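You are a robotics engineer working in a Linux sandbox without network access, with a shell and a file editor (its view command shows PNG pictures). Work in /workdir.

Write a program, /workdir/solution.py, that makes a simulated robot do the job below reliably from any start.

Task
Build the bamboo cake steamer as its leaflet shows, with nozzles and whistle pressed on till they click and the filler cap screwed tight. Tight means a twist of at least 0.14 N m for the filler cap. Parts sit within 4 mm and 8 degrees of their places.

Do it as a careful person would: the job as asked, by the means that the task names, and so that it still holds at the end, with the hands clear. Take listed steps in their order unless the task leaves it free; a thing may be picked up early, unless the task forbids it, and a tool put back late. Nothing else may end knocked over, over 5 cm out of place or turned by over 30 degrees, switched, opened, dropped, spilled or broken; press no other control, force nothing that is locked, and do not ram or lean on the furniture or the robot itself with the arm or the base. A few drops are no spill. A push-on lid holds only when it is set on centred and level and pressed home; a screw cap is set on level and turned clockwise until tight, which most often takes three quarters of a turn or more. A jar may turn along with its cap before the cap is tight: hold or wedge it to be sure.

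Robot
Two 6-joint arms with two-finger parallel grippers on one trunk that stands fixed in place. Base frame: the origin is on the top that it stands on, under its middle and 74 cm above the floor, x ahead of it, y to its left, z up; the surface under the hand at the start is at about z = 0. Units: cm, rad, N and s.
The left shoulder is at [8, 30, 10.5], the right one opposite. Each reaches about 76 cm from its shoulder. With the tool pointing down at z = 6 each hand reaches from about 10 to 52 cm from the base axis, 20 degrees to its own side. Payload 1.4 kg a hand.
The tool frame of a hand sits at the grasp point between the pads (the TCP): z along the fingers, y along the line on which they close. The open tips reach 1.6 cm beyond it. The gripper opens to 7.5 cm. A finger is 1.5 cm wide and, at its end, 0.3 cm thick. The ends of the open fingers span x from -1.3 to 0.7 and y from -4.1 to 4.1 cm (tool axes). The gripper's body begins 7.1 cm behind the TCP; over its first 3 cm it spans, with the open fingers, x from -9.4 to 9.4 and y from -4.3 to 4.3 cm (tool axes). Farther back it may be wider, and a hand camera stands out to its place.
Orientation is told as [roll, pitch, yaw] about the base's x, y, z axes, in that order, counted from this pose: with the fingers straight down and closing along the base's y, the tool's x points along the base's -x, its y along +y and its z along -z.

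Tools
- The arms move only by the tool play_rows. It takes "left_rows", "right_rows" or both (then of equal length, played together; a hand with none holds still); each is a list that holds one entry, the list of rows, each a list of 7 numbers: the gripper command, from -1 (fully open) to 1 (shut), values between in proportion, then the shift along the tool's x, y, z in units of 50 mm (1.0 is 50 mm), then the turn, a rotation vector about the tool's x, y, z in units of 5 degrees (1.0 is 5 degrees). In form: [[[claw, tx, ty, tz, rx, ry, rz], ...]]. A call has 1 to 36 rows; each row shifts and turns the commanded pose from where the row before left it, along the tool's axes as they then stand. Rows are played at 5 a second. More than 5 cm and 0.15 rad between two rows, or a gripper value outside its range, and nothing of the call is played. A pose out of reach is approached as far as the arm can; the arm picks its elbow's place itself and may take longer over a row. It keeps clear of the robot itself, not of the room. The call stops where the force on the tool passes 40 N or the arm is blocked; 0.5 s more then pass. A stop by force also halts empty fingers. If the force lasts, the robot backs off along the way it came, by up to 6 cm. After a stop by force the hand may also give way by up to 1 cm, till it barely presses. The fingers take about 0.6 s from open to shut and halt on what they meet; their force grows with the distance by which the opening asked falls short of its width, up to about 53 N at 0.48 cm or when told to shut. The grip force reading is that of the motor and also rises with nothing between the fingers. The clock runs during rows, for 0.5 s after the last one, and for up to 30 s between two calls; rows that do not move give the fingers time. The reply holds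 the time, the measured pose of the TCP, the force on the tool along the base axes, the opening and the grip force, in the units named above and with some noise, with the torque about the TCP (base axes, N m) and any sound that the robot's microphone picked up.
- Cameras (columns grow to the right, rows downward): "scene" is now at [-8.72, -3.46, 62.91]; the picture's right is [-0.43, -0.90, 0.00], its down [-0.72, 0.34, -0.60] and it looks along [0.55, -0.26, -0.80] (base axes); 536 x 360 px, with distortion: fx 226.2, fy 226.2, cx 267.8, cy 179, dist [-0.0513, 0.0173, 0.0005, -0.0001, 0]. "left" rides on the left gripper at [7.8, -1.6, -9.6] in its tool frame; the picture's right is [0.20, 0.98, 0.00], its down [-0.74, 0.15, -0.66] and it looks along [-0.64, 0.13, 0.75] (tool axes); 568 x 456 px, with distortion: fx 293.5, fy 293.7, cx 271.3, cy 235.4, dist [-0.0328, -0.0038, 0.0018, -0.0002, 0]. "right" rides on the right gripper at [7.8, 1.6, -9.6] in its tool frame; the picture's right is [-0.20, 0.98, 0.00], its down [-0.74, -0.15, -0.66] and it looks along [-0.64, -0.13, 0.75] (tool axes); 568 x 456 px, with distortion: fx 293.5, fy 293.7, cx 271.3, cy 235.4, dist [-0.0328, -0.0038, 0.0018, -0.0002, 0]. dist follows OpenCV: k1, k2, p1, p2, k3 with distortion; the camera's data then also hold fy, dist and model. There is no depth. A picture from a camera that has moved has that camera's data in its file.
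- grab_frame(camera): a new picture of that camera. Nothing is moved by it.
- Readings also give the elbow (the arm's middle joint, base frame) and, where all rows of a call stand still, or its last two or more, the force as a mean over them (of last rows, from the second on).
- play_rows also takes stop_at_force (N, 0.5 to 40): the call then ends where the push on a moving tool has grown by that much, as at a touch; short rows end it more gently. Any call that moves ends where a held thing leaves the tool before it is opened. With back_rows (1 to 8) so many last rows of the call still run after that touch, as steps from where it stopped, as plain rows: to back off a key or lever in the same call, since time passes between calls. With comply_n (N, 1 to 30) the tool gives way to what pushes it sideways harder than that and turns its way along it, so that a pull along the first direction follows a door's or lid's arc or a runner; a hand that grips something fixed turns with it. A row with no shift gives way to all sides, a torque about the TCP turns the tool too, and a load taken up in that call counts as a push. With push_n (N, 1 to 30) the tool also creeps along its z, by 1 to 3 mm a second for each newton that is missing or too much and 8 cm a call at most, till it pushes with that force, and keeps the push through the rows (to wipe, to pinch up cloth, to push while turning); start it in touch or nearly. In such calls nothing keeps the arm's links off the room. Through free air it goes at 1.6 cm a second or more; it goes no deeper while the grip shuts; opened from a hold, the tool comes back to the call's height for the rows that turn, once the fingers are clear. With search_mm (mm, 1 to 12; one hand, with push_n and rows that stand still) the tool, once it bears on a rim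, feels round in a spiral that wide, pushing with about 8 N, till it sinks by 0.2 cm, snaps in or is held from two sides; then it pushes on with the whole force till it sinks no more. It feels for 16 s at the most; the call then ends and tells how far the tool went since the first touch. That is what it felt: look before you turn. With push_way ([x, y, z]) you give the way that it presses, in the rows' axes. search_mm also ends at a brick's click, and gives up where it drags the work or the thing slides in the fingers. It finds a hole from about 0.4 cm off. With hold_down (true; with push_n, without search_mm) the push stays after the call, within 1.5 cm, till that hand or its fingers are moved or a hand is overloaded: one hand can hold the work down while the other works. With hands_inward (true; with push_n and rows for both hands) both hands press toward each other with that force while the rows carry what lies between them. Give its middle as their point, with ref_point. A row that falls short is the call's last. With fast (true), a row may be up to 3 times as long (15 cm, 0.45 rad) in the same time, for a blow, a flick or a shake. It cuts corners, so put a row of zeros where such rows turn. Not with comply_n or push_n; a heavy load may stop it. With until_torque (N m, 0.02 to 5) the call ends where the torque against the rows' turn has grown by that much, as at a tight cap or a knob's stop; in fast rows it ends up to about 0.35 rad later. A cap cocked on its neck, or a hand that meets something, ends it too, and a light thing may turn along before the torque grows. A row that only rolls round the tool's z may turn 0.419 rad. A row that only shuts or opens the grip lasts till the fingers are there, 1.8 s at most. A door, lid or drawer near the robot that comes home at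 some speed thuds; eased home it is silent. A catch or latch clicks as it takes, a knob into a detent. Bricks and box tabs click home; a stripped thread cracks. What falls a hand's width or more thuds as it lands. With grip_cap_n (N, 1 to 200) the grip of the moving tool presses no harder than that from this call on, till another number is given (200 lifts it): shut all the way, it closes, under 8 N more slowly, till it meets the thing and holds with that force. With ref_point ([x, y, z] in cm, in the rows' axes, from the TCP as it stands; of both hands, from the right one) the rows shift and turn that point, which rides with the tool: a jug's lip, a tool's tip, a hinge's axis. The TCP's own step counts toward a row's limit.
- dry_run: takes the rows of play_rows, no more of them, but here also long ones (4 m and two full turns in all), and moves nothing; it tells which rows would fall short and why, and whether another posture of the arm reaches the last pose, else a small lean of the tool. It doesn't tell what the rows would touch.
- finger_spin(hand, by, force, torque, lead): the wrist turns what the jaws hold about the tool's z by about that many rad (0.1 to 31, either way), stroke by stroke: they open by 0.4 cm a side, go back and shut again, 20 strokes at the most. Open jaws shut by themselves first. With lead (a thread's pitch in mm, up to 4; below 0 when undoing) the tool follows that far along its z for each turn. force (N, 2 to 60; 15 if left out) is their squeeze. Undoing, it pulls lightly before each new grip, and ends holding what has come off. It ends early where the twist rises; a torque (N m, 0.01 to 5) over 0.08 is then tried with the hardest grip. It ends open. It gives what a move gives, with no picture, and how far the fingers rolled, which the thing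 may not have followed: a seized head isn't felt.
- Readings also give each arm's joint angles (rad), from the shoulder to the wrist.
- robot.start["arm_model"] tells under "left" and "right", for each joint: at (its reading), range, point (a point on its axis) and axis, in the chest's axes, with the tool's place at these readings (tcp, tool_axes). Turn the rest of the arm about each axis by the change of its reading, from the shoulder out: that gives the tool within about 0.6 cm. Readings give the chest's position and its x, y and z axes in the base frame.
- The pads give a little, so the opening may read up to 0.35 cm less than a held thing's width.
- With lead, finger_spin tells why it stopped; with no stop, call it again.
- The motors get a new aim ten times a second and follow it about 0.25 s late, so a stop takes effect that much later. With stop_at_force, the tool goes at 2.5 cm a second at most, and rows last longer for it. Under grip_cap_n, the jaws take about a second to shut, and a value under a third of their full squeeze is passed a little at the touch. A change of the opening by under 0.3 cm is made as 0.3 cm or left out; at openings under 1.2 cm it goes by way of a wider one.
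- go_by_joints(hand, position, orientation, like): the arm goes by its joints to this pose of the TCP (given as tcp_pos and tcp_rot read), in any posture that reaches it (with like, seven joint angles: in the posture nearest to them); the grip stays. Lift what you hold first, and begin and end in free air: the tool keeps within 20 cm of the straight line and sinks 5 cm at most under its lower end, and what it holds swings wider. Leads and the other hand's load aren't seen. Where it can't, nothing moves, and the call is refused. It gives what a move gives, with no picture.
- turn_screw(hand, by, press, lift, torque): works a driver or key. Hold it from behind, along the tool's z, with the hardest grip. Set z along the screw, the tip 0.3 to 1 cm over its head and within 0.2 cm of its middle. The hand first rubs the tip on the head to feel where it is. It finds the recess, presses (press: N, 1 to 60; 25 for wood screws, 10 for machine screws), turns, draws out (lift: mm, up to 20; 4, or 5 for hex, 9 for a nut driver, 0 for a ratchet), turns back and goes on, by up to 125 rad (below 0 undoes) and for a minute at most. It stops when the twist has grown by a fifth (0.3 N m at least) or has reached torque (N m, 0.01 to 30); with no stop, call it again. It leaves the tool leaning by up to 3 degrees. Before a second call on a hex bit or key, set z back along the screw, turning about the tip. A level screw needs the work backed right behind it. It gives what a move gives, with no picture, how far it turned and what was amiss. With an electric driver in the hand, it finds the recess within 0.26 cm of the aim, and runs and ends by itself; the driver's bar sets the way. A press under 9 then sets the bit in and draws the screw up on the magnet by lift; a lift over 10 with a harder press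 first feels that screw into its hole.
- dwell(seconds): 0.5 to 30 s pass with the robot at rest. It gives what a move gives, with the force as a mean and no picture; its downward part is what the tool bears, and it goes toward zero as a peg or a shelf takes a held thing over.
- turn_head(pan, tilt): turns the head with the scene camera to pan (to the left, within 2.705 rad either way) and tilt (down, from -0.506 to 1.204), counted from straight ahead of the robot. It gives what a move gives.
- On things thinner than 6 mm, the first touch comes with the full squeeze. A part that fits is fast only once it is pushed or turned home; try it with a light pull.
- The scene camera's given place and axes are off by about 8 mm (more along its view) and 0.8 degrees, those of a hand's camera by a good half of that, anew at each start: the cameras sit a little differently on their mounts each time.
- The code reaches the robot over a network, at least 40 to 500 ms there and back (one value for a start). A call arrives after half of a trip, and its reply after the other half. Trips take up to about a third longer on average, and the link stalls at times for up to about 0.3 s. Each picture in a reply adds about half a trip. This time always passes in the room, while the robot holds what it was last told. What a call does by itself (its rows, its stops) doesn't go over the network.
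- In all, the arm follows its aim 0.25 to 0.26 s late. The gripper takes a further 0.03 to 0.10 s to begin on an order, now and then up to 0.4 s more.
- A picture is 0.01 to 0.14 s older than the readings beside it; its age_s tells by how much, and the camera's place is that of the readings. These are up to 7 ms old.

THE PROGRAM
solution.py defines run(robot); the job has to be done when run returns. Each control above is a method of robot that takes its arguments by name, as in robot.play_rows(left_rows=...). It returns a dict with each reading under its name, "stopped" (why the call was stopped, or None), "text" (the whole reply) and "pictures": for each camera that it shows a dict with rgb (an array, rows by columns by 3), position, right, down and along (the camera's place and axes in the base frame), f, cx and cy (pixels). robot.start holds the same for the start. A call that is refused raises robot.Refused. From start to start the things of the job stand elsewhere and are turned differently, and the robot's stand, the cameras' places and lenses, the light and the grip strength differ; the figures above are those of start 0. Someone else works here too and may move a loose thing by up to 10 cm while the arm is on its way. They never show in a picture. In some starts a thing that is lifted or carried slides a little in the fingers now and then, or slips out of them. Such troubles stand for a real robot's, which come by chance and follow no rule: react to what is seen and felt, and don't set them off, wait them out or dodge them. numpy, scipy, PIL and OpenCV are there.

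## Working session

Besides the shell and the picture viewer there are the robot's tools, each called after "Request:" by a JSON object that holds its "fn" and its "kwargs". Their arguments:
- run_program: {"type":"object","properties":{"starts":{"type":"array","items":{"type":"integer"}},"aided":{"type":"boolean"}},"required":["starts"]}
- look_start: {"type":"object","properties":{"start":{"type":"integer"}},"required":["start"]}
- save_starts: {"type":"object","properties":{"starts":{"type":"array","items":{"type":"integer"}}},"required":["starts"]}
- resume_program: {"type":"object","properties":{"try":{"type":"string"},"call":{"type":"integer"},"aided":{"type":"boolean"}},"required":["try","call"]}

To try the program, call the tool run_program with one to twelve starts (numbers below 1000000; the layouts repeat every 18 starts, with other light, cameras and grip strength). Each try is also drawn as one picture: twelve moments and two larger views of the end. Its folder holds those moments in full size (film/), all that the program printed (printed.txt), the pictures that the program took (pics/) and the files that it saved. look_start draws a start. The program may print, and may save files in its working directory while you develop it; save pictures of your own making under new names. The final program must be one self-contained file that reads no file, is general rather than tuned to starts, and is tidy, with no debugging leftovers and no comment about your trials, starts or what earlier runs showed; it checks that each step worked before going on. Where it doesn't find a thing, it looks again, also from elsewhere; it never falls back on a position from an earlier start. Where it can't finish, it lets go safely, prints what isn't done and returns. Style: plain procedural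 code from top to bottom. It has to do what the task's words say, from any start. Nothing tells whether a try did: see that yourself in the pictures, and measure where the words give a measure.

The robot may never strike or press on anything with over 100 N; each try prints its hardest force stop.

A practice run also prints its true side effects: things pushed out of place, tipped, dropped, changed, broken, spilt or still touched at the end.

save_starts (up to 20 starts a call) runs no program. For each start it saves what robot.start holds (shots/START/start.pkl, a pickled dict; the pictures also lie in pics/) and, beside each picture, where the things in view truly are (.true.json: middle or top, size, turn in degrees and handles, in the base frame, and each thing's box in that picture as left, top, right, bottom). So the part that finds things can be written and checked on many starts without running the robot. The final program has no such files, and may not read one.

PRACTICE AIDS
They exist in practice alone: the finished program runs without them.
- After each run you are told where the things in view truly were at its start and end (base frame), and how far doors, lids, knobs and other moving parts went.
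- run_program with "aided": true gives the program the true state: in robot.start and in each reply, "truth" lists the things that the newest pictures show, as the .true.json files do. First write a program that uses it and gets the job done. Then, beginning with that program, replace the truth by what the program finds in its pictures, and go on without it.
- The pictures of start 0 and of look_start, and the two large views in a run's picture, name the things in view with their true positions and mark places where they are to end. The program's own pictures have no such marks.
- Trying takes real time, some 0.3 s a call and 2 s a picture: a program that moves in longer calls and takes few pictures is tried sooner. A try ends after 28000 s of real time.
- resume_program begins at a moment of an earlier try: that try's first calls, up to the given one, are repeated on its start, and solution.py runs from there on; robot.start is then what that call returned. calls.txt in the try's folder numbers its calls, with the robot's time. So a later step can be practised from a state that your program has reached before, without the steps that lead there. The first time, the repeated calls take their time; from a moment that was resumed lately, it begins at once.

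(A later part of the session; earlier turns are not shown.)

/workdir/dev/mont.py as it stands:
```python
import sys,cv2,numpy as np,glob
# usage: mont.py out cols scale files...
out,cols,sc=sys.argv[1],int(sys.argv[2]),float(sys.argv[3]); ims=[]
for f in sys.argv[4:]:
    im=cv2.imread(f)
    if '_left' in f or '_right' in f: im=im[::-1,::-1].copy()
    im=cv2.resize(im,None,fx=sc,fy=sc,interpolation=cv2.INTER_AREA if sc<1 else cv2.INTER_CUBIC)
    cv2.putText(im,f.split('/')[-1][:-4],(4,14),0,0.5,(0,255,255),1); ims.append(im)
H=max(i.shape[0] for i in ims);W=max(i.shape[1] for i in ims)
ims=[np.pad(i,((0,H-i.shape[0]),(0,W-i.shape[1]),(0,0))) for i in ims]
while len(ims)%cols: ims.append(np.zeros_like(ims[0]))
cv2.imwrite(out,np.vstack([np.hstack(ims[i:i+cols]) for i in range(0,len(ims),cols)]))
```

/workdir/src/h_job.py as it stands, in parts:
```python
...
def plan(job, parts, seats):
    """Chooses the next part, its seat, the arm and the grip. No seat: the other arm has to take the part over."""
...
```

```bash
cd /workdir && cat src/f_motion.py src/g_handling.py
```

```text
# ---------------------------------------------------------------- moving the arms

FULL_OPENING = 7.5
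TOO_HARD = 60
ROW_UNITS = np.repeat([5, 5 * DEG], 3)


class Setback(Exception):
    """A step did not work out and has to be tried anew."""


def other_arm(job, arm):
    return job.arms["left" if arm.hand == "right" else "right"]


def note(job, reply):
    for arm in job.arms.values():
        take_reading(job, arm, tool_reading(reply, arm.hand))
        arm.opening = reply[arm.hand + "_opening"]
        arm.force = np.array(reply.get(arm.hand + "_mean force", reply[arm.hand + "_force"]))
    job.clicked |= "snap" in str(reply.get("heard"))
    return reply


def play(job, arm, commands, **options):
    """Takes an arm through commanded poses, one a row, and gives the last reply."""
    rows = []
    for pose in commands:
        step = step_between(np.eye(4), inverse(arm.command) @ pose)
        count = int(max(length(step[:3]) / 4.9, length(step[3:]) / 0.148)) + 1
        rows += [[float(arm.claw), *map(float, step / count / ROW_UNITS)]] * count
        arm.command = pose
    for first in range(0, len(rows), 36):
        reply = note(job, job.robot.play_rows(**{arm.hand + "_rows": [rows[first:first + 36]]}, **options))
        if cut_short(reply) or "push_n" in options:
            arm.command = arm.reading
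            break
    return reply


def cut_short(reply):
    return reply["stopped"] or "out of reach" in reply["text"]


def set_opening(job, arm, opening, **options):
    arm.claw = 1 - 2 * min(opening, FULL_OPENING) / FULL_OPENING
    return play(job, arm, [arm.command] * 3, **options)


def glide(job, arm, poses, **options):
    """Takes the tool through true poses, one a row, allowing for how far it now trails its command."""
    steps = [step_between(arm.reading, reading_for(arm, pose)) for pose in poses]
    return play(job, arm, [nudged(arm.command, step) for step in steps], **options)


def shift(job, arm, goal, pace=1.2, rest=1, **options):
    """Moves the tool straight to a true pose."""
    start = where(arm.tool)
    step = step_between(start, goal)
    count = int(max(length(step[:3]) / pace, length(step[3:]) / 0.08)) + 1
    return glide(job, arm, [nudged(start, step * min(i / count, 1)) for i in range(1, count + rest + 1)], **options)


def true_joints(arm, poses):
    return arm_joints(inverse(arm.foot.pose) @ poses)


def strain(arm, poses):
    """0 for poses that the arm reaches with ease, over TOO_HARD for those that it does not reach."""
    joints, reach = true_joints(arm, poses)
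    joints = joints - arm.wrist.errors[:6]
    room = np.minimum(joints - JOINT_LOW, JOINT_HIGH - joints).min(-1)
    return TOO_HARD * (np.clip((0.15 - room) / 0.12, 0, 9) ** 4 + np.clip((3 - reach) / 2.4, 0, 9) ** 4)


def hand_balls(arm, opening):
    """Balls (x, y, z, radius) that cover the fingers, the gripper and its camera."""
    finger = np.array([(0.2, 0.1, 1.1, 0.45), (-0.6, 0.1, 0.6, 0.45), (0.2, 0.2, -0.6, 0.55), (-2, 0.1, -1, 0.55),
                       (0, 0.7, -2.8, 0.8), (-3.8, 0.2, -3, 0.7), (-0.3, 1.3, -5.2, 1.3), (-5.5, 0.6, -5.5, 1.2)])
    body = [(x, y, -8, 1.8) for x in (-0.3, -4, -7.8) for y in (-3, 0, 3)]
    body += [(-4.4, 0, -12, 4), (-4.4, 0, -16.6, 4.5), (4, arm.mount[1, 3] / 2, -13, 1.5)]
    camera = np.r_[arm.mount[:3, 3] - arm.mount[:3, 2], 2.2]
    return np.vstack([(finger + (0, opening / 2, 0, 0)) * (1, side, 1, 1) for side in (-1, 1)] + [body, camera])


def load_balls(part):
    form = SHAPES[part.kind]
    if part.kind in LARGE:
        rim = form.edges[::5, :3]
        points, radius = np.vstack([rim, rim * (1, 1, 0), rim[::2] * (0.5, 0.5, 0)]), 0.2
    else:
        points, radius = np.outer(np.linspace(0.6 * form.radius, form.height - 1, 3), UP), form.radius
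    return np.c_[apply(part.pose, points), np.full(len(points), radius)]


def gap_to_rod(points, start, end):
    along = np.clip(np.sum((points - start) * (end - start), -1) / np.sum((end - start) ** 2, -1), 0, 1)
    return length(points - start - along[..., None] * (end - start))


def crowding(job, arm, poses, balls, margin, but=(), rods=()):
    """For each tool pose, how much nearer than the margin the arm comes to the things about it."""
    links = apply(arm.foot.pose, arm_chain(true_joints(arm, poses)[0])[1])
    points = np.concatenate([apply(poses, balls[:, :3]), links[..., 2:4, :]], -2)
    radii = np.r_[balls[:, 3], 5, 4.5]
    x, y, z = np.moveaxis(points, -1, 0)
    gaps = [gap_to(form, pose, points) for form, pose in standing_things(job, but)]
    gaps += [z, y - job.floor.right - 1.5, job.floor.back + 0.3 * z - x]
    gaps += [gap_to_rod(points, start, end) - radius for start, end, radius in rods]
    gaps = [np.min(gap - radii, -1) for gap in gaps]
    own = gap_to_rod(points[..., :-2, :], links[..., 1:2, :], links[..., 2:3, :]) - 5.5
    gaps.append(np.min(own - radii[:-2], -1))
    return np.sum(np.clip(margin - np.array(gaps), 0, None) ** 2, 0)


def ways_up(arm, pose):
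    """Joint angles for poses ever higher above this one, drawn in and tilted as far as the reach asks."""
    out = unit((pose[:3, 3] - arm.foot.pose[:3, 3]) * (1, 1, 0))
    ease = np.arange(12.0)
    ways = [true_joints(arm, pose)[0]]
    for height in (3, 6, 10, 14, 19):
        poses = pose_of(pose[:3, 3] + height * UP - np.outer(0.7 * ease, out),
                        turn(np.outer(4 * DEG * ease, np.cross(out, UP))) @ pose[:3, :3])
        ways.append(true_joints(arm, poses[np.argmin(strain(arm, poses) + 0.3 * ease)])[0])
    return ways


def route(job, arm, goal):
    """Joint angles, closely spaced, along a short way to the goal that keeps clear of everything."""
    start = where(arm.tool)
    hand = hand_balls(arm, arm.opening if arm.held else FULL_OPENING)
    balls = np.vstack([hand, load_balls(arm.held)]) if arm.held else hand
    ups, downs = ways_up(arm, start), ways_up(arm, goal)

    def cost(first, last, count):
        joints = np.linspace(first, last, count, axis=-2)
        poses = arm.foot.pose @ arm_chain(joints)[0]
        steps = np.diff(poses[..., :3, 3], axis=-2)
        way = length(steps).sum(-1) + 6 * length(last - first)
        near = crowding(job, arm, poses, balls, 3, [arm.held], arm_rods(other_arm(job, arm))).mean(-1)
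        low = np.sum(np.clip(11 - poses[..., 1:, 2, 3], 0, None) * length(steps[..., :2]), -1)
        return way * (1 + 2 * near) + 0.25 * low

    ups, downs = np.array(ups), np.array(downs)
    costs = cost(ups[0], ups, 7)[:, None] + cost(ups[:, None], downs, 22) + cost(downs, downs[0], 7)
    up, down = np.unravel_index(costs.argmin(), costs.shape)
    corners = [ups[0], ups[up], downs[down], downs[0]]
    return np.vstack([np.linspace(first, last, 60) for first, last in zip(corners, corners[1:])])


def travel(job, arm, goal, opening=FULL_OPENING, pace=3.5):
    """Moves the tool through free air to a true pose."""
    joints = route(job, arm, goal)
    poses = arm.foot.pose @ arm_chain(joints)[0]
    turns = length(turn_vector(poses[1:, :3, :3] @ np.swapaxes(poses[:-1, :3, :3], 1, 2)))
    effort = np.r_[0, np.cumsum(np.maximum(length(np.diff(poses[:, :3, 3], axis=0)), 30 * turns) / pace)]
    count = int(effort[-1]) + 3
    speeds = np.minimum(np.minimum(np.arange(count) + 1, count - np.arange(count)), 3)
    marks = np.cumsum(speeds) / speeds.sum() * effort[-1]
    joints = np.transpose([np.interp(marks, effort, angles) for angles in joints.T])
    commands = [reading_for(arm, pose) for pose in arm.foot.pose @ arm_chain(joints)[0]]
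    if length(arm.force) < 3 and length(step_between(arm.command, arm.reading) * (1, 1, 1, 20, 20, 20)) > 0.5:
        arm.command = arm.reading
    if not arm.held:
        arm.claw = 1 - 2 * opening / FULL_OPENING
    if cut_short(play(job, arm, commands + commands[-1:] * 2)):
        raise Setback("the arm was stopped on its way")
    if length(arm.command[:3, 3] - arm.reading[:3, 3]) > 1.2:
        raise Setback("the arm fell short of its goal")


def rest_pose(arm, swing):
    return pose_of(arm.foot.pose[:3, 3] + (34 * np.cos(swing), 34 * np.sin(swing), 27), tool_axes(swing, 35 * DEG))


def park(job, arm, swing=None):
    """Takes a hand up and away from the work."""
    if swing is None:
        swing = 80 * DEG if arm.hand == "left" else -85 * DEG if job.floor.right < -76 else 0.0
    goal = rest_pose(arm, swing)
    if length(goal[:3, 3] - where(arm.tool)[:3, 3]) > 5:
        travel(job, arm, goal)


def call_on(job, arm):
    """Gives the bench to one arm."""
    job.busy = arm
    park(job, other_arm(job, arm))


YAWS = np.arange(-180, 180, 10) * DEG


def heading_to(arm, point):
    way = point - arm.foot.pose[:3, 3]
    return np.arctan2(way[..., 1], way[..., 0])


def awkwardness(job, arm, poses, opening, but=(), margin=1.3, aside=0.0):
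    """How badly tool poses suit the arm and the things about them; best are those turned by aside from the arm."""
    twist = wrapped(yaw_of(poses) - heading_to(arm, poses[..., :3, 3]) - aside)
    return strain(arm, poses) + twist**2 + 12 * crowding(job, arm, poses, hand_balls(arm, opening), margin, but)


def viewpoint(job, arm, point, aside=0.0):
    """How badly the best view of a point suits an arm, and the tool pose for it."""
    leans, rolls, nods, spans = [grid.ravel() for grid in np.meshgrid(
        np.arange(-5, 46, 10) * DEG, np.arange(-100, 101, 20) * DEG, np.array([15, 27, 40]) * DEG, [22, 27, 34])]
    axes = tool_axes(heading_to(arm, point) + 0 * leans, leans) @ turn(np.outer(-rolls, UP))
    sights = arm.mount[:3, 3] + spans[:, None] * np.c_[-np.sin(nods), 0 * nods, np.cos(nods)]
    poses = pose_of(point - np.einsum("nij,nj->ni", axes, sights), axes)
    eyes = (poses @ arm.mount)[:, :3, 3]
    hidden = np.any([hidden_by(*thing, eyes, point) for thing in standing_things(job)], 0)
    costs = awkwardness(job, arm, poses, FULL_OPENING, (), 3.5, aside) + 15 * hidden + 0.3 * (spans - 22)
    costs += 3 * abs(nods - 27 * DEG) + 3 * abs(leans - 15 * DEG) + 2 * np.clip(11 - poses[:, 2, 3], 0, None) ** 2
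    return costs.min(), poses[costs.argmin()]


def look_at(job, arms, point, aside=0.0):
    """Looks at a point with the hand that gets the best view of it. None if it is beyond all these arms."""
    arm = min(arms, key=lambda arm: viewpoint(job, arm, point, aside)[0] + 3 * (arm is not job.busy))
    cost, pose = viewpoint(job, arm, point, aside)
    if cost > 40:
        return None
    call_on(job, arm)
    travel(job, arm, pose)
    return look(job, arm.hand)


# ---------------------------------------------------------------- handling the parts

PAD = np.array([0.0, 0.0, 0.9])
TILTS = np.arange(10, 41, 5) * DEG


def leaflet_step(base, places, height, width, depth, push=0, yaws=(0.0,)):
    """On which part and where on it a part goes, at which height it is held and how wide it is there,
    how deep it goes onto or into its seat, and how hard it is pushed."""
    return Record(base=base, poses=[upright(place, yaw) for place in places for yaw in yaws],
                  height=height, width=width, depth=depth, push=push)


STEPS = {
    "deck": leaflet_step("boiler", [UP * DECK_SEAT], 3.1, 2.7, 0.8, yaws=(0.0, np.pi)),
    "whistle": leaflet_step("deck", [WHISTLE_AT], 4.1, 2.06, 0.9, push=28),
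    "cap": leaflet_step("deck", [NECK_AT + UP * 0.65], 1.7, 3.84, 0.45, push=6),
    "nozzle": leaflet_step("deck", STUBS_AT, 2.5, 1.58, 1.1, push=28),
    "rod": leaflet_step("deck", [HOLDER_AT], 7.4, 2.66, 2.85),
    "cup": leaflet_step("nozzle", [UP * 1.65], 2.3, 4.7, 1.55),
    "tube": leaflet_step("cup", [UP * 1.9], 4.9, 3.88, 1.2),
    "stopper": leaflet_step("tube", [UP * 5.38], 2.65, 1.48, 0.85),
}
CLICKING = ("whistle", "nozzle")


def open_for(kind):
    return min(STEPS[kind].width + 2.6, FULL_OPENING)


def before(grip):
    """Where the hand stops for a last look on its way to a grip."""
    yaw = yaw_of(grip)
    return pose_of(np.stack([-2 * np.cos(yaw), -2 * np.sin(yaw), 3.8 + 0 * yaw], -1)) @ grip


def holds(kind, yaws=YAWS, tilts=TILTS):
    """The ways to hold a part, as tool poses in the part's frame, by tilt and yaw."""
    axes = tool_axes(*np.meshgrid(yaws, tilts))
    middle = np.r_[KNOB_AT[:2] if kind == "deck" else (0, 0), STEPS[kind].height]
    return pose_of(middle - axes @ PAD, axes)


def taking_costs(job, arm, part, hold):
    poses = where(part) @ hold
    costs = sum(awkwardness(job, arm, pose, open_for(part.kind), [part]) for pose in (poses, before(poses)))
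    tilts = np.arccos(-poses[..., 2, 2])
    return costs / 2 + strain(arm, raised(poses, 3)) + ((tilts - 18 * DEG) / (12 * DEG)) ** 2


def setting_costs(job, arm, kind, poses):
    """How badly these tool poses suit for setting a part down."""
    step = STEPS[kind]
    return awkwardness(job, arm, poses, step.width + 1, [arm.held]) + strain(arm, raised(poses, step.depth + 1.8))


def grips(arm, part):
    return abs(arm.opening - STEPS[part.kind].width + 0.15) < 0.4


def check_hold(arm):
    if not grips(arm, arm.held):
        raise Setback(f"the {arm.held.kind} has slipped out of the fingers")


def close_on(job, arm, part, grip):
    """Brings the open fingers round a part and shuts them."""
    shift(job, arm, grip)
    if length(where(arm.tool)[:3, 3] - grip[:3, 3]) > 0.15 and length(arm.force) < 6:
        shift(job, arm, grip)
    if length(where(arm.tool)[:3, 3] - grip[:3, 3]) < 0.45:
        set_opening(job, arm, 0)
    if not grips(arm, part):
        set_opening(job, arm, open_for(part.kind))
        shift(job, arm, before(grip))
        add_doubt(job, part, drift(part))
        raise Setback(f"the fingers did not get round the {part.kind}")


def take(job, arm, part, hold):
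    """Picks a part up, after a look at it from close by."""
    call_on(job, arm)
    planned, cost = where(part), taking_costs(job, arm, part, hold)
    travel(job, arm, before(planned @ hold), open_for(part.kind))
    look(job, arm.hand, part)
    moved = length(where(part)[:3, 3] - planned[:3, 3])
    if part.lost or moved > 1.5 or taking_costs(job, arm, part, hold) > cost + 15:
        raise Setback(f"things have changed round the {part.kind}")
    if moved > 0.5:
        shift(job, arm, before(where(part) @ hold))
    close_on(job, arm, part, where(part) @ hold)
    part.origin = None if part.parent else Record(base=None, pose=where(part))
    pose = inverse(where(arm.tool)) @ where(part)
    pose[1, 3] -= (pose @ hold)[1, 3]
    put(job, part, arm.tool, where(arm.tool) @ pose, doubt(0.1, 0.3, 1.5, 1.5))
    arm.held = part
    shift(job, arm, raised(where(arm.tool), 3.4))
    check_hold(arm)


def carrying(part, place, height=0.0):
    """The tool pose with which the held part is this high over a place."""
    return raised(place, height) @ inverse(part.pose)


def place_of(seat):
    return where(seat.base) @ seat.pose


def height_over(part, seat):
    return (where(part) - place_of(seat))[2, 3]


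def line_up(job, arm, seat, depth):
    """Brings the held part to just above its seat, by pictures of both. Gives its place, turned to suit the hand."""
    part = arm.held
    if not known(seat.base):
        raise Setback("the steamer is not where it was")
    spins = upright((0, 0, 0), np.zeros(1) if part.kind in LARGE else YAWS)
    spin = spins[setting_costs(job, arm, part.kind, carrying(part, place_of(seat) @ spins)).argmin()]
    travel(job, arm, carrying(part, place_of(seat) @ spin, depth + 1.8), pace=2 if part.kind in LARGE else 3)
    for _ in range(5):
        check_hold(arm)
        add_doubt(job, part, doubt(0.02, 0.2, 0.5, 0.5))
        look(job, arm.hand, job.deck if rides_on(seat.base, job.deck) else None)
        if not known(seat.base):
            raise Setback("the steamer is not where it was")
        place = upright(place_of(seat)[:3, 3], yaw_of(place_of(seat))) @ spin
        miss = step_between(where(part), raised(place, depth + 0.6))
        if length(miss[:3]) < 0.3 and length(miss[3:]) * SHAPES[part.kind].radius < 0.25:
            return place
        shift(job, arm, carrying(part, place, depth + (0.6 if length(miss[:2]) < 1 else 1.8)))
    raise Setback(f"the {part.kind} could not be lined up")


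def lower(job, arm, place, depth):
    """Lowers the held part till it touches."""
    part = arm.held
    for height in (0.45, 0.35, 0.3):
        shift(job, arm, carrying(part, place, depth + height))
        if length((where(part) - place)[:2, 3]) < 0.05:
            break
    shift(job, arm, carrying(part, place, -0.6), pace=0.25, rest=0, stop_at_force=4)
    check_hold(arm)


def downward(arm):
    return [float(value) for value in -where(arm.tool)[2, :3]]


def press(job, arm, force, **options):
    """Presses straight down and eases off again."""
    play(job, arm, [arm.command] * 10, push_n=force, push_way=downward(arm), **options)
    play(job, arm, [arm.command] * 7, push_n=1, push_way=downward(arm))
    check_hold(arm)


def seat_part(job, arm, seat):
    """Sets the held part on its seat and pushes it home. False if it stays too high or does not click."""
    part, step = arm.held, STEPS[arm.held.kind]
    job.clicked = False
    lower(job, arm, line_up(job, arm, seat, step.depth), step.depth)
    if height_over(part, seat) > 0.3 and part.kind not in CLICKING:
        press(job, arm, 5 if seat.base.kind in LARGE else 3)
    if height_over(part, seat) > 0.55 and seat.base is job.deck:
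        press(job, arm, 10, search_mm=7)
    if height_over(part, seat) > 0.55:
        return False
    for force in (step.push, 30) if part.kind in CLICKING else (step.push,):
        if force and not job.clicked:
            press(job, arm, force)
    return job.clicked or part.kind not in CLICKING


def let_go(job, arm, seat):
    """Opens the fingers a little, draws back and looks at the part that was set down."""
    part = arm.held
    pose = upright(np.r_[(where(part) + place_of(seat))[:2, 3] / 2, place_of(seat)[2, 3]], yaw_of(where(part)))
    put(job, part, seat.base, pose, doubt(0.15, 0.1, 6 / max(SHAPES[part.kind].radius, 3), 1))
    arm.held = None
    set_opening(job, arm, STEPS[part.kind].width + 1)
    shift(job, arm, raised(where(arm.tool), 3))
    look(job, arm.hand)


def sits(part, seat):
    """Whether a part is, by the pictures, on its seat."""
    pose = inverse(place_of(seat)) @ where(part)
    lean = lean_of(pose)
    return length(pose[:2, 3]) < 0.4 and lean < 7 * DEG and pose[2, 3] + 0.6 * lean * SHAPES[part.kind].radius < 0.4


def set_down(job, arm, seat):
    """Sets the held part on a seat, or on the bench for a seat with no base, and lets go of it."""
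    part = arm.held
    if seat.base is None:
        lower(job, arm, line_up(job, arm, seat, 0), 0)
        return let_go(job, arm, seat)
    for _ in range(3):
        if seat_part(job, arm, seat):
            break
        shift(job, arm, raised(where(arm.tool), STEPS[part.kind].depth + 1.8 - height_over(part, seat)))
        add_doubt(job, part, drift(part))
    else:
        raise Setback(f"the {part.kind} does not go home")
    let_go(job, arm, seat)
    if part.kind in CLICKING:
        put(job, part, seat.base, place_of(seat), doubt(0.02, 0.02, 0.3, 0.3))
    elif part.seen is False:
        lose(job, part)
    if part.lost or not sits(part, seat):
        raise Setback(f"the {part.kind} does not sit right")
    part.seat = seat
    if part is job.deck:
        boiler, deck = where(job.boiler), where(part)
        put(job, part, None, upright(np.r_[deck[:2, 3], DECK_SEAT], yaw_of(deck)), doubt(0.3, 0.03, 0.1, 1))
        put(job, job.boiler, part, boiler, doubt(0.1, 0.03, 0.1, 0.5))


def widest_stroke(job, arm, place):
    """The longest clockwise row of tool poses in which the arm can hold a cap at this place."""
    poses = place @ holds("cap", heading_to(arm, place[:3, 3]) - yaw_of(place) - 0.125 * np.arange(-14, 15))
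    costs = awkwardness(job, arm, poses, STEPS["cap"].width + 1.4, [job.cap], margin=0.9)
    rows = [poses[tilt, list(run)] for tilt in range(len(TILTS))
            for free, run in itertools.groupby(range(poses.shape[1]), lambda i: costs[tilt, i] < 10) if free]
    return max(rows, key=len, default=[])


def tighten(job):
    """Screws the cap down stroke by stroke, till it holds against a twist well over the one asked for."""
    neck = pose_of(NECK_AT + UP * 0.25)
    arm = max(job.arms.values(), key=lambda arm: len(widest_stroke(job, arm, where(job.deck) @ neck)) + 6 * (arm is job.busy))
    stroke = widest_stroke(job, arm, where(job.deck) @ neck)
    if len(stroke) < 6:
        raise Setback("no arm can turn the cap")
    stroke = inverse(where(job.deck)) @ stroke
    call_on(job, arm)
    travel(job, arm, before(where(job.deck) @ stroke[0]), STEPS["cap"].width + 1.4)
    planned = where(job.cap)
    look(job, arm.hand, job.deck)
    if job.deck.lost or length((where(job.cap) - planned)[:3, 3]) > 1:
        raise Setback("the steamer is not where it was")
    for _ in range(3 + 150 // (len(stroke) - 3)):
        close_on(job, arm, job.cap, where(job.deck) @ stroke[0])
        push = dict(push_n=4, push_way=downward(arm))
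        if glide(job, arm, where(job.deck) @ stroke[1:-2], until_torque=0.3, **push)["stopped"]:
            middle = where(job.deck) @ neck
            onward = middle @ upright((0, 0, 0), -0.07 * np.array([1, 2, 3, 3])) @ inverse(middle) @ where(arm.tool)
            job.tight = glide(job, arm, onward, **push)[arm.hand + "_moment"][2] > 0.32 and grips(arm, job.cap)
        set_opening(job, arm, STEPS["cap"].width + 1.4)
        add_doubt(job, job.cap, doubt(0, 0.2, 0, 0))
        if job.tight:
            job.cap.seat.pose = pose_of(NECK_AT)
            put(job, job.cap, job.deck, place_of(job.cap.seat), doubt(0.05, 0.3, 1, 1))
            break
        reached = np.argmin(abs(wrapped(yaw_of(where(job.deck) @ stroke) - yaw_of(where(arm.tool)))))
        glide(job, arm, raised(where(job.deck) @ stroke[reached::-1], 0.5))
    shift(job, arm, raised(where(arm.tool), 3))
    look(job, arm.hand)
    if not (job.tight and sits(job.cap, job.cap.seat)):
        job.tight, job.cap.seat = False, None
        raise Setback("the cap does not screw down")
```

```bash
cd /workdir && cat src/h_job.py; cat dev/trace.py; cat dev/lib.py; cat build.sh dev/s.sh dev/why.sh dev/ov.py dev/ed.py
```

```text
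# ---------------------------------------------------------------- the job

HANDOVER = 8
MOST_SETBACKS = 25
MOST_SETBACKS = 5  # DEV

# How far from an arm's foot each kind of part is set on the deck with ease.
EASY_REACH = {"whistle": 48, "cap": 43, "nozzle": 48, "rod": 44, "cup": 48, "tube": 46, "stopper": 42}


def parts_of(job, kind):
    return [part for part in job.parts if part.kind == kind]


def survey(job):
    """Looks at the bench from above, with the arms out of the way."""
    for arm in sorted(job.arms.values(), key=lambda arm: arm is not job.busy):
        park(job, arm)
    return look(job, "scene")


def first_sight(job):
    start = job.robot.start["pictures"]
    for hand in HANDS:
        measure_fingers(job, make_view(job, hand, start[hand]))
    job.overviews.append(make_view(job, "scene", start["scene"]))
    map_floor(job)


def get_bearings(job):
    """Finds the parts from above, then has each hand look at them from several sides to learn its arm's errors."""
    for arm in job.arms.values():
        park(job, arm, arm.joints[0] if arm.hand == "left" else min(arm.joints[0], 0))
    park(job, job.arms["left"])
    for swing in (0.0, 55 * DEG):
        if any(part.lost for part in job.parts):
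            park(job, job.arms["right"], swing)
            look(job, "scene")
    for hand, subjects in (("left", ("deck", "boiler")), ("right", ("boiler", "stopper"))):
        arm = job.arms[hand]
        for kind, aside in zip(np.repeat(subjects, 2), (0.0, 0.6, 0.6, -0.6)):
            places = [where(part)[:3, 3] for part in parts_of(job, kind) if not part.lost]
            if places:
                look_at(job, [arm], np.mean(places, 0) + UP * SHAPES[kind].height, aside)
        set_opening(job, arm, 2.5)
        measure_fingers(job, look(job, hand))
    map_floor(job)
    job.oriented = True


def hunt(job, part):
    """Looks for a lost part from above, then with the hands: first near where it was and where the head cannot see."""
    part.hunted = True
    spots = FLOOR_CELLS[::3, ::3][job.floor.bench[::3, ::3]]
    spots = spots[(spots[:, 0] < job.floor.back + 3) & (room_at(job, spots, [part]) > 1.5)] + 2 * UP
    apart = length(spots[:, None] - spots)
    odds = np.where(unhidden(job, survey(job), spots), 1.0, 6.0)
    odds *= np.exp(-(length(spots - where(job.boiler)[:3, 3]) / 35) ** 2)
    if part.pose[:3, 3].any():
        odds *= 1 + 30 * np.exp(-(length((spots - where(part)[:3, 3])[:, :2]) / 11) ** 2)
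    for _ in range(16):
        if not part.lost:
            return
        best = np.argmax(odds * (np.exp(-(apart / 7) ** 2) @ odds))
        view = look_at(job, job.arms.values(), spots[best], job.chance.uniform(-0.8, 0.8))
        odds[apart[best] < 5] *= 0.3
        if view:
            odds[unhidden(job, view, spots) & (length(spots - where(view.camera)[:3, 3]) < 35)] *= 0.2


def reach_cost(job, pose):
    """How hard the arms would find it to build on a deck at this pose, handing parts over where they must."""
    total = 0
    for kind, easy in EASY_REACH.items():
        places = {"whistle": [WHISTLE_AT], "cap": [NECK_AT], "rod": [HOLDER_AT]}.get(kind, STUBS_AT)
        for part, place in zip(parts_of(job, kind), apply(pose, places)):
            spans = np.array([length((place - foot)[:2]) for foot in ARM_FOOT.values()])
            fetch = np.array([length(where(part)[:3, 3] - foot) * (not part.lost) for foot in ARM_FOOT.values()])
            total += np.min(np.clip((fetch - 50) / 4, 0, 2) + ((spans - np.clip(spans, 22, easy)) / 4) ** 2)
    return total


def free_seats(job, kind):
    step = STEPS[kind]
    taken = [part.seat for part in parts_of(job, kind) if part.seat]
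    return [Record(base=base, pose=pose, cost=reach_cost(job, where(base) @ pose) if kind == "deck" else 0)
            for base in parts_of(job, step.base) for pose in step.poses
            if not any(seat.base is base and seat.pose is pose for seat in taken)]


def spare_place(job, part, arms):
    """A free, level place within the reach of these arms."""
    radius = SHAPES[part.kind].radius
    level = [cv2.distanceTransform(cells.astype(np.uint8), cv2.DIST_L2, 5) for cells in (job.floor.bare, job.floor.trays)]
    spots = FLOOR_CELLS[np.maximum(*level) > min(radius + 2.5, np.max(level) - 1)]
    spots[:, 2] = TRAY_FLOOR * on_map(job.floor.trays, spots)
    spans = np.array([length(spots - arm.foot.pose[:3, 3]) for arm in arms])
    costs = np.sum((spans - np.clip(spans, 24, 38)) ** 2, 0) / 30 + 9 * (spots[:, 0] < 9)
    costs += np.clip(radius + 6 - room_at(job, spots, [part]), 0, None) ** 2 + length(spots - where(part)[:3, 3]) / 30
    return Record(base=None, pose=upright(spots[costs.argmin()], yaw_of(where(part))))


def plan(job, parts, seats):
    """Chooses the next part, its seat, the arm and the grip. No seat: the other arm has to take the part over."""
    kind, arms = parts[0].kind, list(job.arms.values())
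    taking = np.array([[taking_costs(job, arm, part, holds(kind)) + part.troubles * job.chance.uniform(0, 2, len(YAWS))
                        for part in parts] for arm in arms])
    setting = np.array([[setting_costs(job, arm, kind, place_of(seat) @ holds(kind)) + seat.cost
                         for seat in seats] for arm in arms])
    if kind != "deck":
        setting = setting.min(-1, keepdims=True)
    direct = taking[:, :, None] + setting[:, None]
    relayed = taking[:, :, None] + setting[::-1].min((-1, -2), keepdims=True)[:, None] + HANDOVER
    costs = np.minimum(direct, relayed) + np.reshape([arm is not job.busy for arm in arms], (2, 1, 1, 1, 1))
    table = costs.min((0, 3, 4))
    part, seat = min(zip(*linear_sum_assignment(np.minimum(table, 3 * TOO_HARD))), key=lambda pair: table[pair])
    if table[part, seat] - seats[seat].cost > 2 * TOO_HARD:
        raise Setback(f"no arm gets the {kind} to its place")
    arm, tilt, yaw = np.unravel_index(costs[:, part, seat].argmin(), costs[:, part, seat].shape)
    choice = arm, part, seat, tilt, yaw
    job.cost = table[part, seat]  # DEV
    return arms[arm], parts[part], holds(kind)[tilt, yaw], seats[seat] if direct[choice] < relayed[choice] else None


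def fit(job, kind):
    """Brings one more part of this kind to its seat, or nearer to it."""
    loose = [part for part in parts_of(job, kind) if part.seat is None and known(part)]
    if not loose:
        raise Setback(f"a {kind} is nowhere to be seen")
    arm, part, hold, seat = plan(job, [part for part in loose if part.parent] or loose, free_seats(job, kind))
    part.troubles += 1
    take(job, arm, part, hold)
    if part is job.deck:
        look(job, "scene")
    set_down(job, arm, seat or spare_place(job, part, job.arms.values()))
    part.troubles -= 1


def free_hands(job):
    """Puts back what a hand still holds after a setback."""
    for arm in job.arms.values():
        if arm.held and grips(arm, arm.held):
            set_down(job, arm, arm.held.origin or spare_place(job, arm.held, [arm]))
        elif arm.held:
            lose(job, arm.held)
            arm.held.pose[2, 3] = 0
            arm.held = None
            set_opening(job, arm, arm.opening + 1)
            shift(job, arm, raised(where(arm.tool), 3))


def still_to_do(job):
    """What the leaflet still asks for, in its order."""
    tasks = []
    for kind in STEPS:
        tasks += [kind for part in parts_of(job, kind) if part.seat is None]
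        tasks += ["tightening"] * (kind == "cap" and not job.tight)
    return tasks


def next_step(job):
    task = still_to_do(job)[0]
    free_hands(job)
    if not job.oriented:
        get_bearings(job)
    for part in job.parts:
        if part.lost and (not part.hunted or part.kind in (task, *LARGE)):
            hunt(job, part)
    if not known(job.boiler):
        raise Setback("the boiler is nowhere to be seen")
    if task == "tightening":
        tighten(job)
    else:
        fit(job, task)


def stand_back(job):
    free_hands(job)
    survey(job)


def works(action, job):
    try:
        action(job)
    except Setback as setback:
        print("Setback:", setback)
        return False
    return True


def build(job):
    setbacks = 0
    while still_to_do(job) and setbacks < MOST_SETBACKS:
        if not works(next_step, job):
            setbacks += 1
            works(stand_back, job)
    for _ in range(3):
        if works(stand_back, job):
            break


def run(robot):
    job = new_job(robot)
    first_sight(job)
    build(job)
    tasks = still_to_do(job)
    print("Not done: " + ", ".join(tasks) if tasks else "The steamer is built.")


# ================= DEV TRACE (not part of the final program)
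import pickle as _pk, time as _tm, traceback as _tb, copy as _cp
np.set_printoptions(precision=2, suppress=True, linewidth=250)
cv2.setNumThreads(1)
_S = Record(n=0, out=None, job=None, truth=None, log=[], depth=0, fits=[], clock=0)
_KIND = {'steamer boiler':'boiler','steam deck':'deck','sieve cup':'cup','bamboo tube':'tube','tube stopper':'stopper','push rod':'rod','steam nozzle':'nozzle','filler cap':'cap','steam whistle':'whistle'}
def say(*a): print(' '*_S.depth + ' '.join(map(str, a)), file=_S.out, flush=True)
def _p(T): return '(%.2f %.2f %.2f y%.0f l%.1f)' % (*T[:3,3], yaw_of(T)/DEG, min(lean_of(T), np.pi-lean_of(T))/DEG if 0 else lean_of(T)/DEG)
class _Robot:
    def __init__(s, r): s._r = r; s.start = r.start; s.Refused = r.Refused
    def __getattr__(s, name):
        def call(**k):
            _S.n += 1
            try: r = getattr(s._r, name)(**k)
            except Exception as e:
                say('#%d %s REFUSED %s' % (_S.n, name, e)); _S.log.append((name, k, str(e))); raise
            _S.truth = r.get('truth', _S.truth); _S.clock = r.get('clock', _S.clock)
            q = dict(r); q['pictures'] = {c: {a: b for a, b in p.items() if a != 'rgb'} for c, p in (r.get('pictures') or {}).items()}
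            _S.log.append((name, k, q))
            if name != 'grab_frame':
                h = k.get('hand') or ('left' if 'left_rows' in k else 'right'); rows = k.get(h+'_rows', [[]])[0]
                extra = {a: b for a, b in r.items() if a not in _S.keys and 'mean force' not in a and 'allow' not in a and a != 'truth' and not a.startswith('stopped')}
                say('#%d t%.0f %s %s n%d %s' % (_S.n, _S.clock, name[:4], h[0], len(rows), {a: b for a, b in k.items() if 'rows' not in a and a != 'push_way'} or ''), r.get(h+'_tcp_pos'),
                    'F', r.get(h+'_force'), 'M', r.get(h+'_moment'), 'o', r.get(h+'_opening'), 'g', r.get(h+'_grip_force'), (r['stopped'] or '').replace('the force on the tool changed by as much as was asked', 'TOUCH').split('; the commanded')[0], extra or '')
            return r
        return call
def _wrap(name, pre=None, post=None):
    if name not in globals(): return
    f = globals()[name]
    def g(*a, **k):
        if pre: pre(*a, **k)
        _S.depth += bool(pre)
        try: r = f(*a, **k)
        except Setback as e:
            if not hasattr(e, 'told'): e.told = 1; say('SETBACK', e)
            raise
        finally: _S.depth -= bool(pre)
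        if post: post(r, *a, **k)
        return r
    globals()[name] = g
def _ck(job):
    r, job.robot = job.robot, None; o, job.overviews = job.overviews, []
    _pk.dump(job, open('ck_%d.pkl' % _S.n, 'wb')); job.robot = r; job.overviews = o
def _id(job, part): return part.kind[:3] + str([p is part for p in job.parts].index(True))
def _looked(view, job, name, *a, **k):
    say('#%d LOOK %s' % (_S.n, name), ' '.join(_S.fits), 'lost:', [_id(job, p) for p in job.parts if p.lost]); _S.fits = []
    pts = [project(view, apply(where(p), facing_edges(view, SHAPES[p.kind], where(p))[:, :3])).astype(np.float16) for p in job.parts if not p.lost and (name == 'scene' or length(where(p)[:3,3]-where(view.camera)[:3,3]) < 40)]
    _pk.dump(pts, open('ov_%03d.pkl' % _S.n, 'wb'))
    if _S.truth:
        out = []
        for t in _S.truth if isinstance(_S.truth, list) else _S.truth['things']:
            k = _KIND.get(t['name']); c = [p for p in job.parts if p.kind == k and not p.lost]
            if not c: continue
            mid = lambda p: apply(where(p), UP*SHAPES[k].height/2)[0]
            p = min(c, key=lambda p: length(mid(p)-t['centre']))
            if p.parent is not None or k == 'boiler': out.append('%s d%s z%s T%s' % (_id(job, p), mid(p)-t['centre'], t['foot_top_z'], t['tilt']))
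        say('   truth', '; '.join(out))
def _played(r, job, arm, *a, **k):
    d = step_between(arm.command, arm.reading)
    say('     trail', d[:3], d[3:]/DEG, 'tool', _p(where(arm.tool)), 'held ' + _p(where(arm.held)) if arm.held else '')
_wrap('new_job', post=lambda r, *a: setattr(_S, 'job', r))
_wrap('measure', post=lambda m, job, view, part, allowed=None: m and allowed is None and _S.fits.append('%s:%d/%d' % (_id(job, part), 100*m.score, m.surprise)))
_wrap('search', post=lambda r, job, view, part, *a: _S.fits.append('%s%s:%d' % ('+' if r else '?', _id(job, part), 100*getattr(part, 'score', 0)) + (_p(where(part)) if r else '')))
_wrap('look', post=_looked)
_wrap('play', post=_played)
_wrap('fit', pre=lambda job, kind, *a: (say('==== FIT', kind, 'call', _S.n, 'cpu %.0f' % _tm.process_time()), _ck(job)))
_wrap('tighten', pre=lambda job: (say('==== TIGHTEN call', _S.n), _ck(job)), post=lambda r, job: say('rel', _p(job.cap.pose)))
_wrap('take', pre=lambda job, arm, part, hold, *a: say('TAKE', arm.hand, _id(job, part), _p(where(part)), 'grip', _p(where(part) @ hold)))
_wrap('plan', post=lambda r, job, *a: say('plan %.1f' % job.cost, r[3] and _p(where(r[3].base) @ r[3].pose)))
_wrap('hunt', pre=lambda job, part: say('HUNT', _id(job, part)))
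_wrap('plan_carry', post=lambda r, job, part, place, *a: say('plan', _id(job, part), '%.1f' % r[0], r[1].hand, _p(place)))
_wrap('line_up', pre=lambda *a: say('LINE UP'), post=lambda r, *a: say('place', _p(r)))
_wrap('lower', pre=lambda *a: say('LOWER'), post=lambda r, job, arm, place, *a: (setattr(_S, 'place', place), say('lowered %.2f' % (where(arm.held)-place)[2,3], (where(arm.held)-place)[:2,3])))
_wrap('press', pre=lambda *a, **k: say('PRESS'), post=lambda r, job, arm, f, **k: say('pressed', f, k or '', '%.2f' % (where(arm.held)-_S.place)[2,3], (where(arm.held)-_S.place)[:2,3], 'click' * job.clicked))
_wrap('let_go', pre=lambda job, arm, *a: (setattr(_S, 'last', arm.held), say('LET GO')), post=lambda r, *a: say('rel', _p(_S.last.pose)))
_run = run
def run(robot):
    _S.out = open('out.txt', 'w'); _S.keys = set(robot.start) | {'stopped', 'text', 'pictures'}
    t = _tm.time()
    try:
        if RESUME:
            job = _S.job = _pk.load(open(RESUME, 'rb')); job.robot = _Robot(robot); _S.n = int(RESUME.split('_')[-1][:-4]); resumed(job)
        else: _run(_Robot(robot))
    except Exception:
        say(_tb.format_exc()); print(_tb.format_exc()[-500:])
    _pk.dump(_S.log, open('log.pkl', 'wb')); _ck(_S.job)
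    st = dict(robot.start); st['pictures'] = {c: {a: b for a, b in p.items() if a != 'rgb'} for c, p in (st.get('pictures') or {}).items()}; _pk.dump(st, open('start.pkl', 'wb'))
    say('END calls %d clock %.0f real %.0f cpu %.0f' % (_S.n, _S.clock, _tm.time()-t, _tm.process_time()))
RESUME = None
import glob as _g, pickle, sys, time, json
for _f in sorted(_g.glob('/workdir/src/*.py')): exec(compile(open(_f).read(),_f,'exec'))
np.set_printoptions(precision=2, suppress=True, linewidth=200)
KIND={'steamer boiler':'boiler','steam deck':'deck','sieve cup':'cup','bamboo tube':'tube','tube stopper':'stopper','push rod':'rod','steam nozzle':'nozzle','filler cap':'cap','steam whistle':'whistle'}
def old_shots(run):
    L=pickle.load(open(f'/workdir/runs/{run}/log.pkl','rb')); out=[]
    for r in L:
        if r['tag']!='shot': last=r
        else:
            for h,p in r['pictures'].items(): out.append((h,p,last,r.get('truth')))
    return L[0],out
def overlay(job,view,sc=1.5,extra=()):
    im=cv2.resize(np.clip(view.image[...,::-1],0,255).astype(np.uint8),None,fx=sc,fy=sc,interpolation=cv2.INTER_CUBIC)
    pts=list(extra)
    for p in job.parts:
        if not p.lost:
            e,_=visible_edges(job,view,p,where(p)); pts.append((project(view,apply(where(p),e[:,:3])),(0,255,255)))
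    for u,col in pts:
        for x in u: cv2.circle(im,tuple(np.round(((x+.5)*sc-.5)*8).astype(int).tolist()),5,col,-1,cv2.LINE_AA,3)
    return im[::-1,::-1].copy() if view.name in HANDS else im
def sheet(ims,cols,out='/workdir/v/a.png'):
    H=max(i.shape[0] for i in ims);W=max(i.shape[1] for i in ims)
    ims=[np.pad(i,((0,H-i.shape[0]),(0,W-i.shape[1]),(0,0))) for i in ims]
    while len(ims)%cols: ims.append(np.zeros_like(ims[0]))
    cv2.imwrite(out,np.vstack([np.hstack(ims[i:i+cols]) for i in range(0,len(ims),cols)]))
def true_parts(job,T,spread):
    T=[t for t in T if t['name'] in KIND and KIND[t['name']] not in('cap','whistle')]
    L=[(KIND[t['name']],upright([*t['centre'][:2],t['foot_top_z'][0]],t['yaw']*DEG)) for t in T]
    for k,p in list(L):
        if k=='rod': L+=[('cap',pose_of((0,18,0))@p),('whistle',pose_of((0,10,0))@p)]
    job.parts=[]
    for k,p in L: job.parts.append(add_body(job,k,None,p,spread)); job.parts[-1].lost=False
_C={}
def run_dir(run): return _g.glob('/workdir/runs/'+run)[0]
def log_of(run):
    if run not in _C:
        d=run_dir(run); L=pickle.load(open(d+'/log.pkl','rb'))
        looks=sorted(int(f.split('_')[-1][:-4]) for f in _g.glob(d+'/ov_*.pkl'))
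        files=sorted((f for f in _g.glob(d+'/pics/*.png') if '/000_' not in f),key=lambda f:int(f.split('/')[-1].split('_')[0]))
        off=looks[0]-1-[e[0] for e in L].index('grab_frame')
        _C[run]=({i+1+off:e for i,e in enumerate(L)},dict(zip(looks[::-1],files[::-1])))
    return _C[run]
def load_job(run,n):
    cks=sorted(int(f.split('_')[-1][:-4]) for f in _g.glob(run_dir(run)+'/ck_*.pkl'))
    job=pickle.load(open(run_dir(run)+'/ck_%d.pkl'%max([c for c in cks if c<=n] or cks[:1]),'rb')); return job
def load_picture(job,run,n):
    L,F=log_of(run); (name,p),=L[n][2]['pictures'].items(); p=dict(p,rgb=cv2.imread(F[n])[...,::-1])
    m=n
    while L[m][0]=='grab_frame': m-=1
    note(job,L[m][2]); return name,p
def load_view(job,run,n): return make_view(job,*load_picture(job,run,n))
def truth_of(run,n):
    T=log_of(run)[0][n][2].get('truth') or []; return T if isinstance(T,list) else T['things']
#!/bin/sh
# ./build.sh -> final ; ./build.sh dev [extra.py] -> with trace
cd /workdir
if [ "$1" = dev ]; then cat src/*.py dev/trace.py $2 > solution.py; else cat src/*.py | grep -v '# DEV' > solution.py; fi
python3 -m py_compile solution.py && rm -rf __pycache__
#!/bin/sh
# summary of a run's log
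for r in "$@"; do for f in /workdir/runs/$r/out.txt; do echo "######## $f"
grep -E "====|plan |TAKE|lowered|pressed|rel \(|SETBACK|HUNT|END|Error|heard|REFUSED" $f | grep -v "'heard': 'snap'" | sed -E 's/ +/ /g; s/ cpu [0-9]+//; s/plan ([0-9.]+) .*/p\1/; s/TAKE (.)[a-z]+ ([a-z0-9]+) \(([-0-9]+)\.[0-9]+ ([-0-9]+)\..*l([0-9]+)\.[0-9]\)/\1 \2 (\3,\4) t\5/; s/.*(#[0-9]+) .*heard.: /\1 HEARD/' | paste -sd'|' | sed 's/|==== /\n/g; s/FIT //g'; done; done
#!/bin/sh
# why.sh run [k-th setback] [lines before] [after]
f=/workdir/runs/$1/out.txt; n=$(grep -v truth $f | grep -n SETBACK | sed -n "${2:-1}p" | cut -d: -f1)
echo "## $1"; grep -v truth $f | sed -n "$((n-${3:-6})),$((n+${4:-0}))p" | sed -E "s/ +/ /g; s/'stops so far': [0-9]+//" | cut -c1-${W:-230}
import sys,cv2,numpy as np,glob,pickle,os
# usage: ov.py run cols scale n1 n2 ... (n or n:crop) -> v/a.png ; env RAW=1 no overlay, CROP=x0,y0,x1,y1 (upright picture)
run,cols,sc=glob.glob('/workdir/runs/'+sys.argv[1])[0],int(sys.argv[2]),float(sys.argv[3]); ims=[]
ns=[]
looks=sorted(int(f.split('_')[-1][:-4]) for f in glob.glob(run+'/ov_*.pkl'))
files=sorted((f for f in glob.glob(run+'/pics/*.png') if '/000_' not in f),key=lambda f:int(f.split('/')[-1].split('_')[0]))
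if len(files)!=len(looks): print('counts',len(files),len(looks))
F=dict(zip(looks[::-1],files[::-1]))
for a in sys.argv[4:]:
    lo,hi=(a.split('-')*2)[:2]; ns+=[n for n in range(int(lo),int(hi)+1) if n in F]
for n in ns:
    f=F[n]; im=cv2.resize(cv2.imread(f),None,fx=sc,fy=sc,interpolation=cv2.INTER_AREA if sc<1 else cv2.INTER_CUBIC)
    if os.path.exists(run+'/ov_%03d.pkl'%n) and not os.environ.get('RAW'):
        for u in pickle.load(open(run+'/ov_%03d.pkl'%n,'rb')):
            for x in u.astype(float)[::1 if sc>1.2 else 2]: cv2.circle(im,tuple(np.round(((x+.5)*sc-.5)*8).astype(int).tolist()),3,(0,255,255),-1,cv2.LINE_AA,3)
    if 'scene' not in f: im=im[::-1,::-1].copy()
    if os.environ.get('CROP'): x0,y0,x1,y1=[int(sc*int(a)) for a in os.environ['CROP'].split(',')]; im=im[y0:y1,x0:x1].copy()
    cv2.putText(im,str(n),(4,14),0,0.5,(0,255,255),1); ims.append(im)
H=max(i.shape[0] for i in ims);W=max(i.shape[1] for i in ims)
ims=[np.pad(i,((0,H-i.shape[0]),(0,W-i.shape[1]),(0,0))) for i in ims]
while len(ims)%cols: ims.append(np.zeros_like(ims[0]))
cv2.imwrite(os.environ.get('OUT','/workdir/v/a.png'),np.vstack([np.hstack(ims[i:i+cols]) for i in range(0,len(ims),cols)]))
import glob
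def sub(name, old, new, count=1):
    p=glob.glob('/workdir/src/%s*'%name)[0] if '/' not in name else name
    s=open(p).read()
    assert old in s, (name, old)
    assert count==0 or s.count(old)==count, (name, old, s.count(old))
    open(p,'w').write(s.replace(old,new))
def redef(name, func, new):
    import re
    p=glob.glob('/workdir/src/%s*'%name)[0]; s=open(p).read()
    a=s.index('def %s('%func); m=re.search(r'\n\n\n|\Z',s[a:]); b=a+m.start()
    open(p,'w').write(s[:a]+new.strip('\n')+s[b:] if new.strip() else s[:a]+s[b+3:])
```

```bash
cd /workdir && cp -r src /tmp/src_014
python3 dev/mont.py v/a.png 3 0.9 shots/27/pics/*scene*.png shots/27/pics/*left*.png shots/27/pics/*right*.png shots/9/pics/*scene*.png shots/9/pics/*left*.png shots/9/pics/*right*.png; ls shots/27 shots/27/pics; cat dev/t8.py
```

```text
shots/27:
pics
start.pkl

shots/27/pics:
000_left.json
000_left.png
000_left.true.json
000_right.json
000_right.png
000_right.true.json
000_scene.json
000_scene.png
000_scene.true.json
from lib import *
ims=[]
for i in map(int,sys.argv[1:]):
    st=pickle.load(open(f'../shots/{i}/start.pkl','rb')); job=new_job(Record(start=st))
    ref=new_job(Record(start=st)); ref.parts=[]; true_parts(ref,json.load(open(f'../shots/{i}/pics/000_scene.true.json'))['things'],np.zeros(6))
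    t=time.process_time(); v=make_view(job,'scene',st['pictures']['scene']); job.overviews.append(v); map_floor(job); search_all(job,v)
    out={}
    for p in job.parts:
        d=min([length(q.pose[:2,3]-p.pose[:2,3])+5*abs(q.pose[2,3]-p.pose[2,3]) for q in ref.parts if q.kind==p.kind]+[99])
        if hasattr(p,'score'): out.setdefault(p.kind[:3],[]).append(('(%d)' if p.lost else '%d' if d<3 or p.kind=='nozzle' else '%d!')%(100*p.score))
    print(i,'%.1fs'%(time.process_time()-t),job.floor.right,job.floor.back,' '.join(k+' '+','.join(x) for k,x in out.items()))
    e=lambda m:project(v,FLOOR_CELLS[m&~(cv2.erode(m.astype(np.uint8),np.ones((3,3)))>0)])
    ims.append(overlay(job,v,1.3,[(e(job.floor.bench),(0,0,255)),(e(job.floor.trays),(255,0,255))]))
sheet(ims[:6],2)
```

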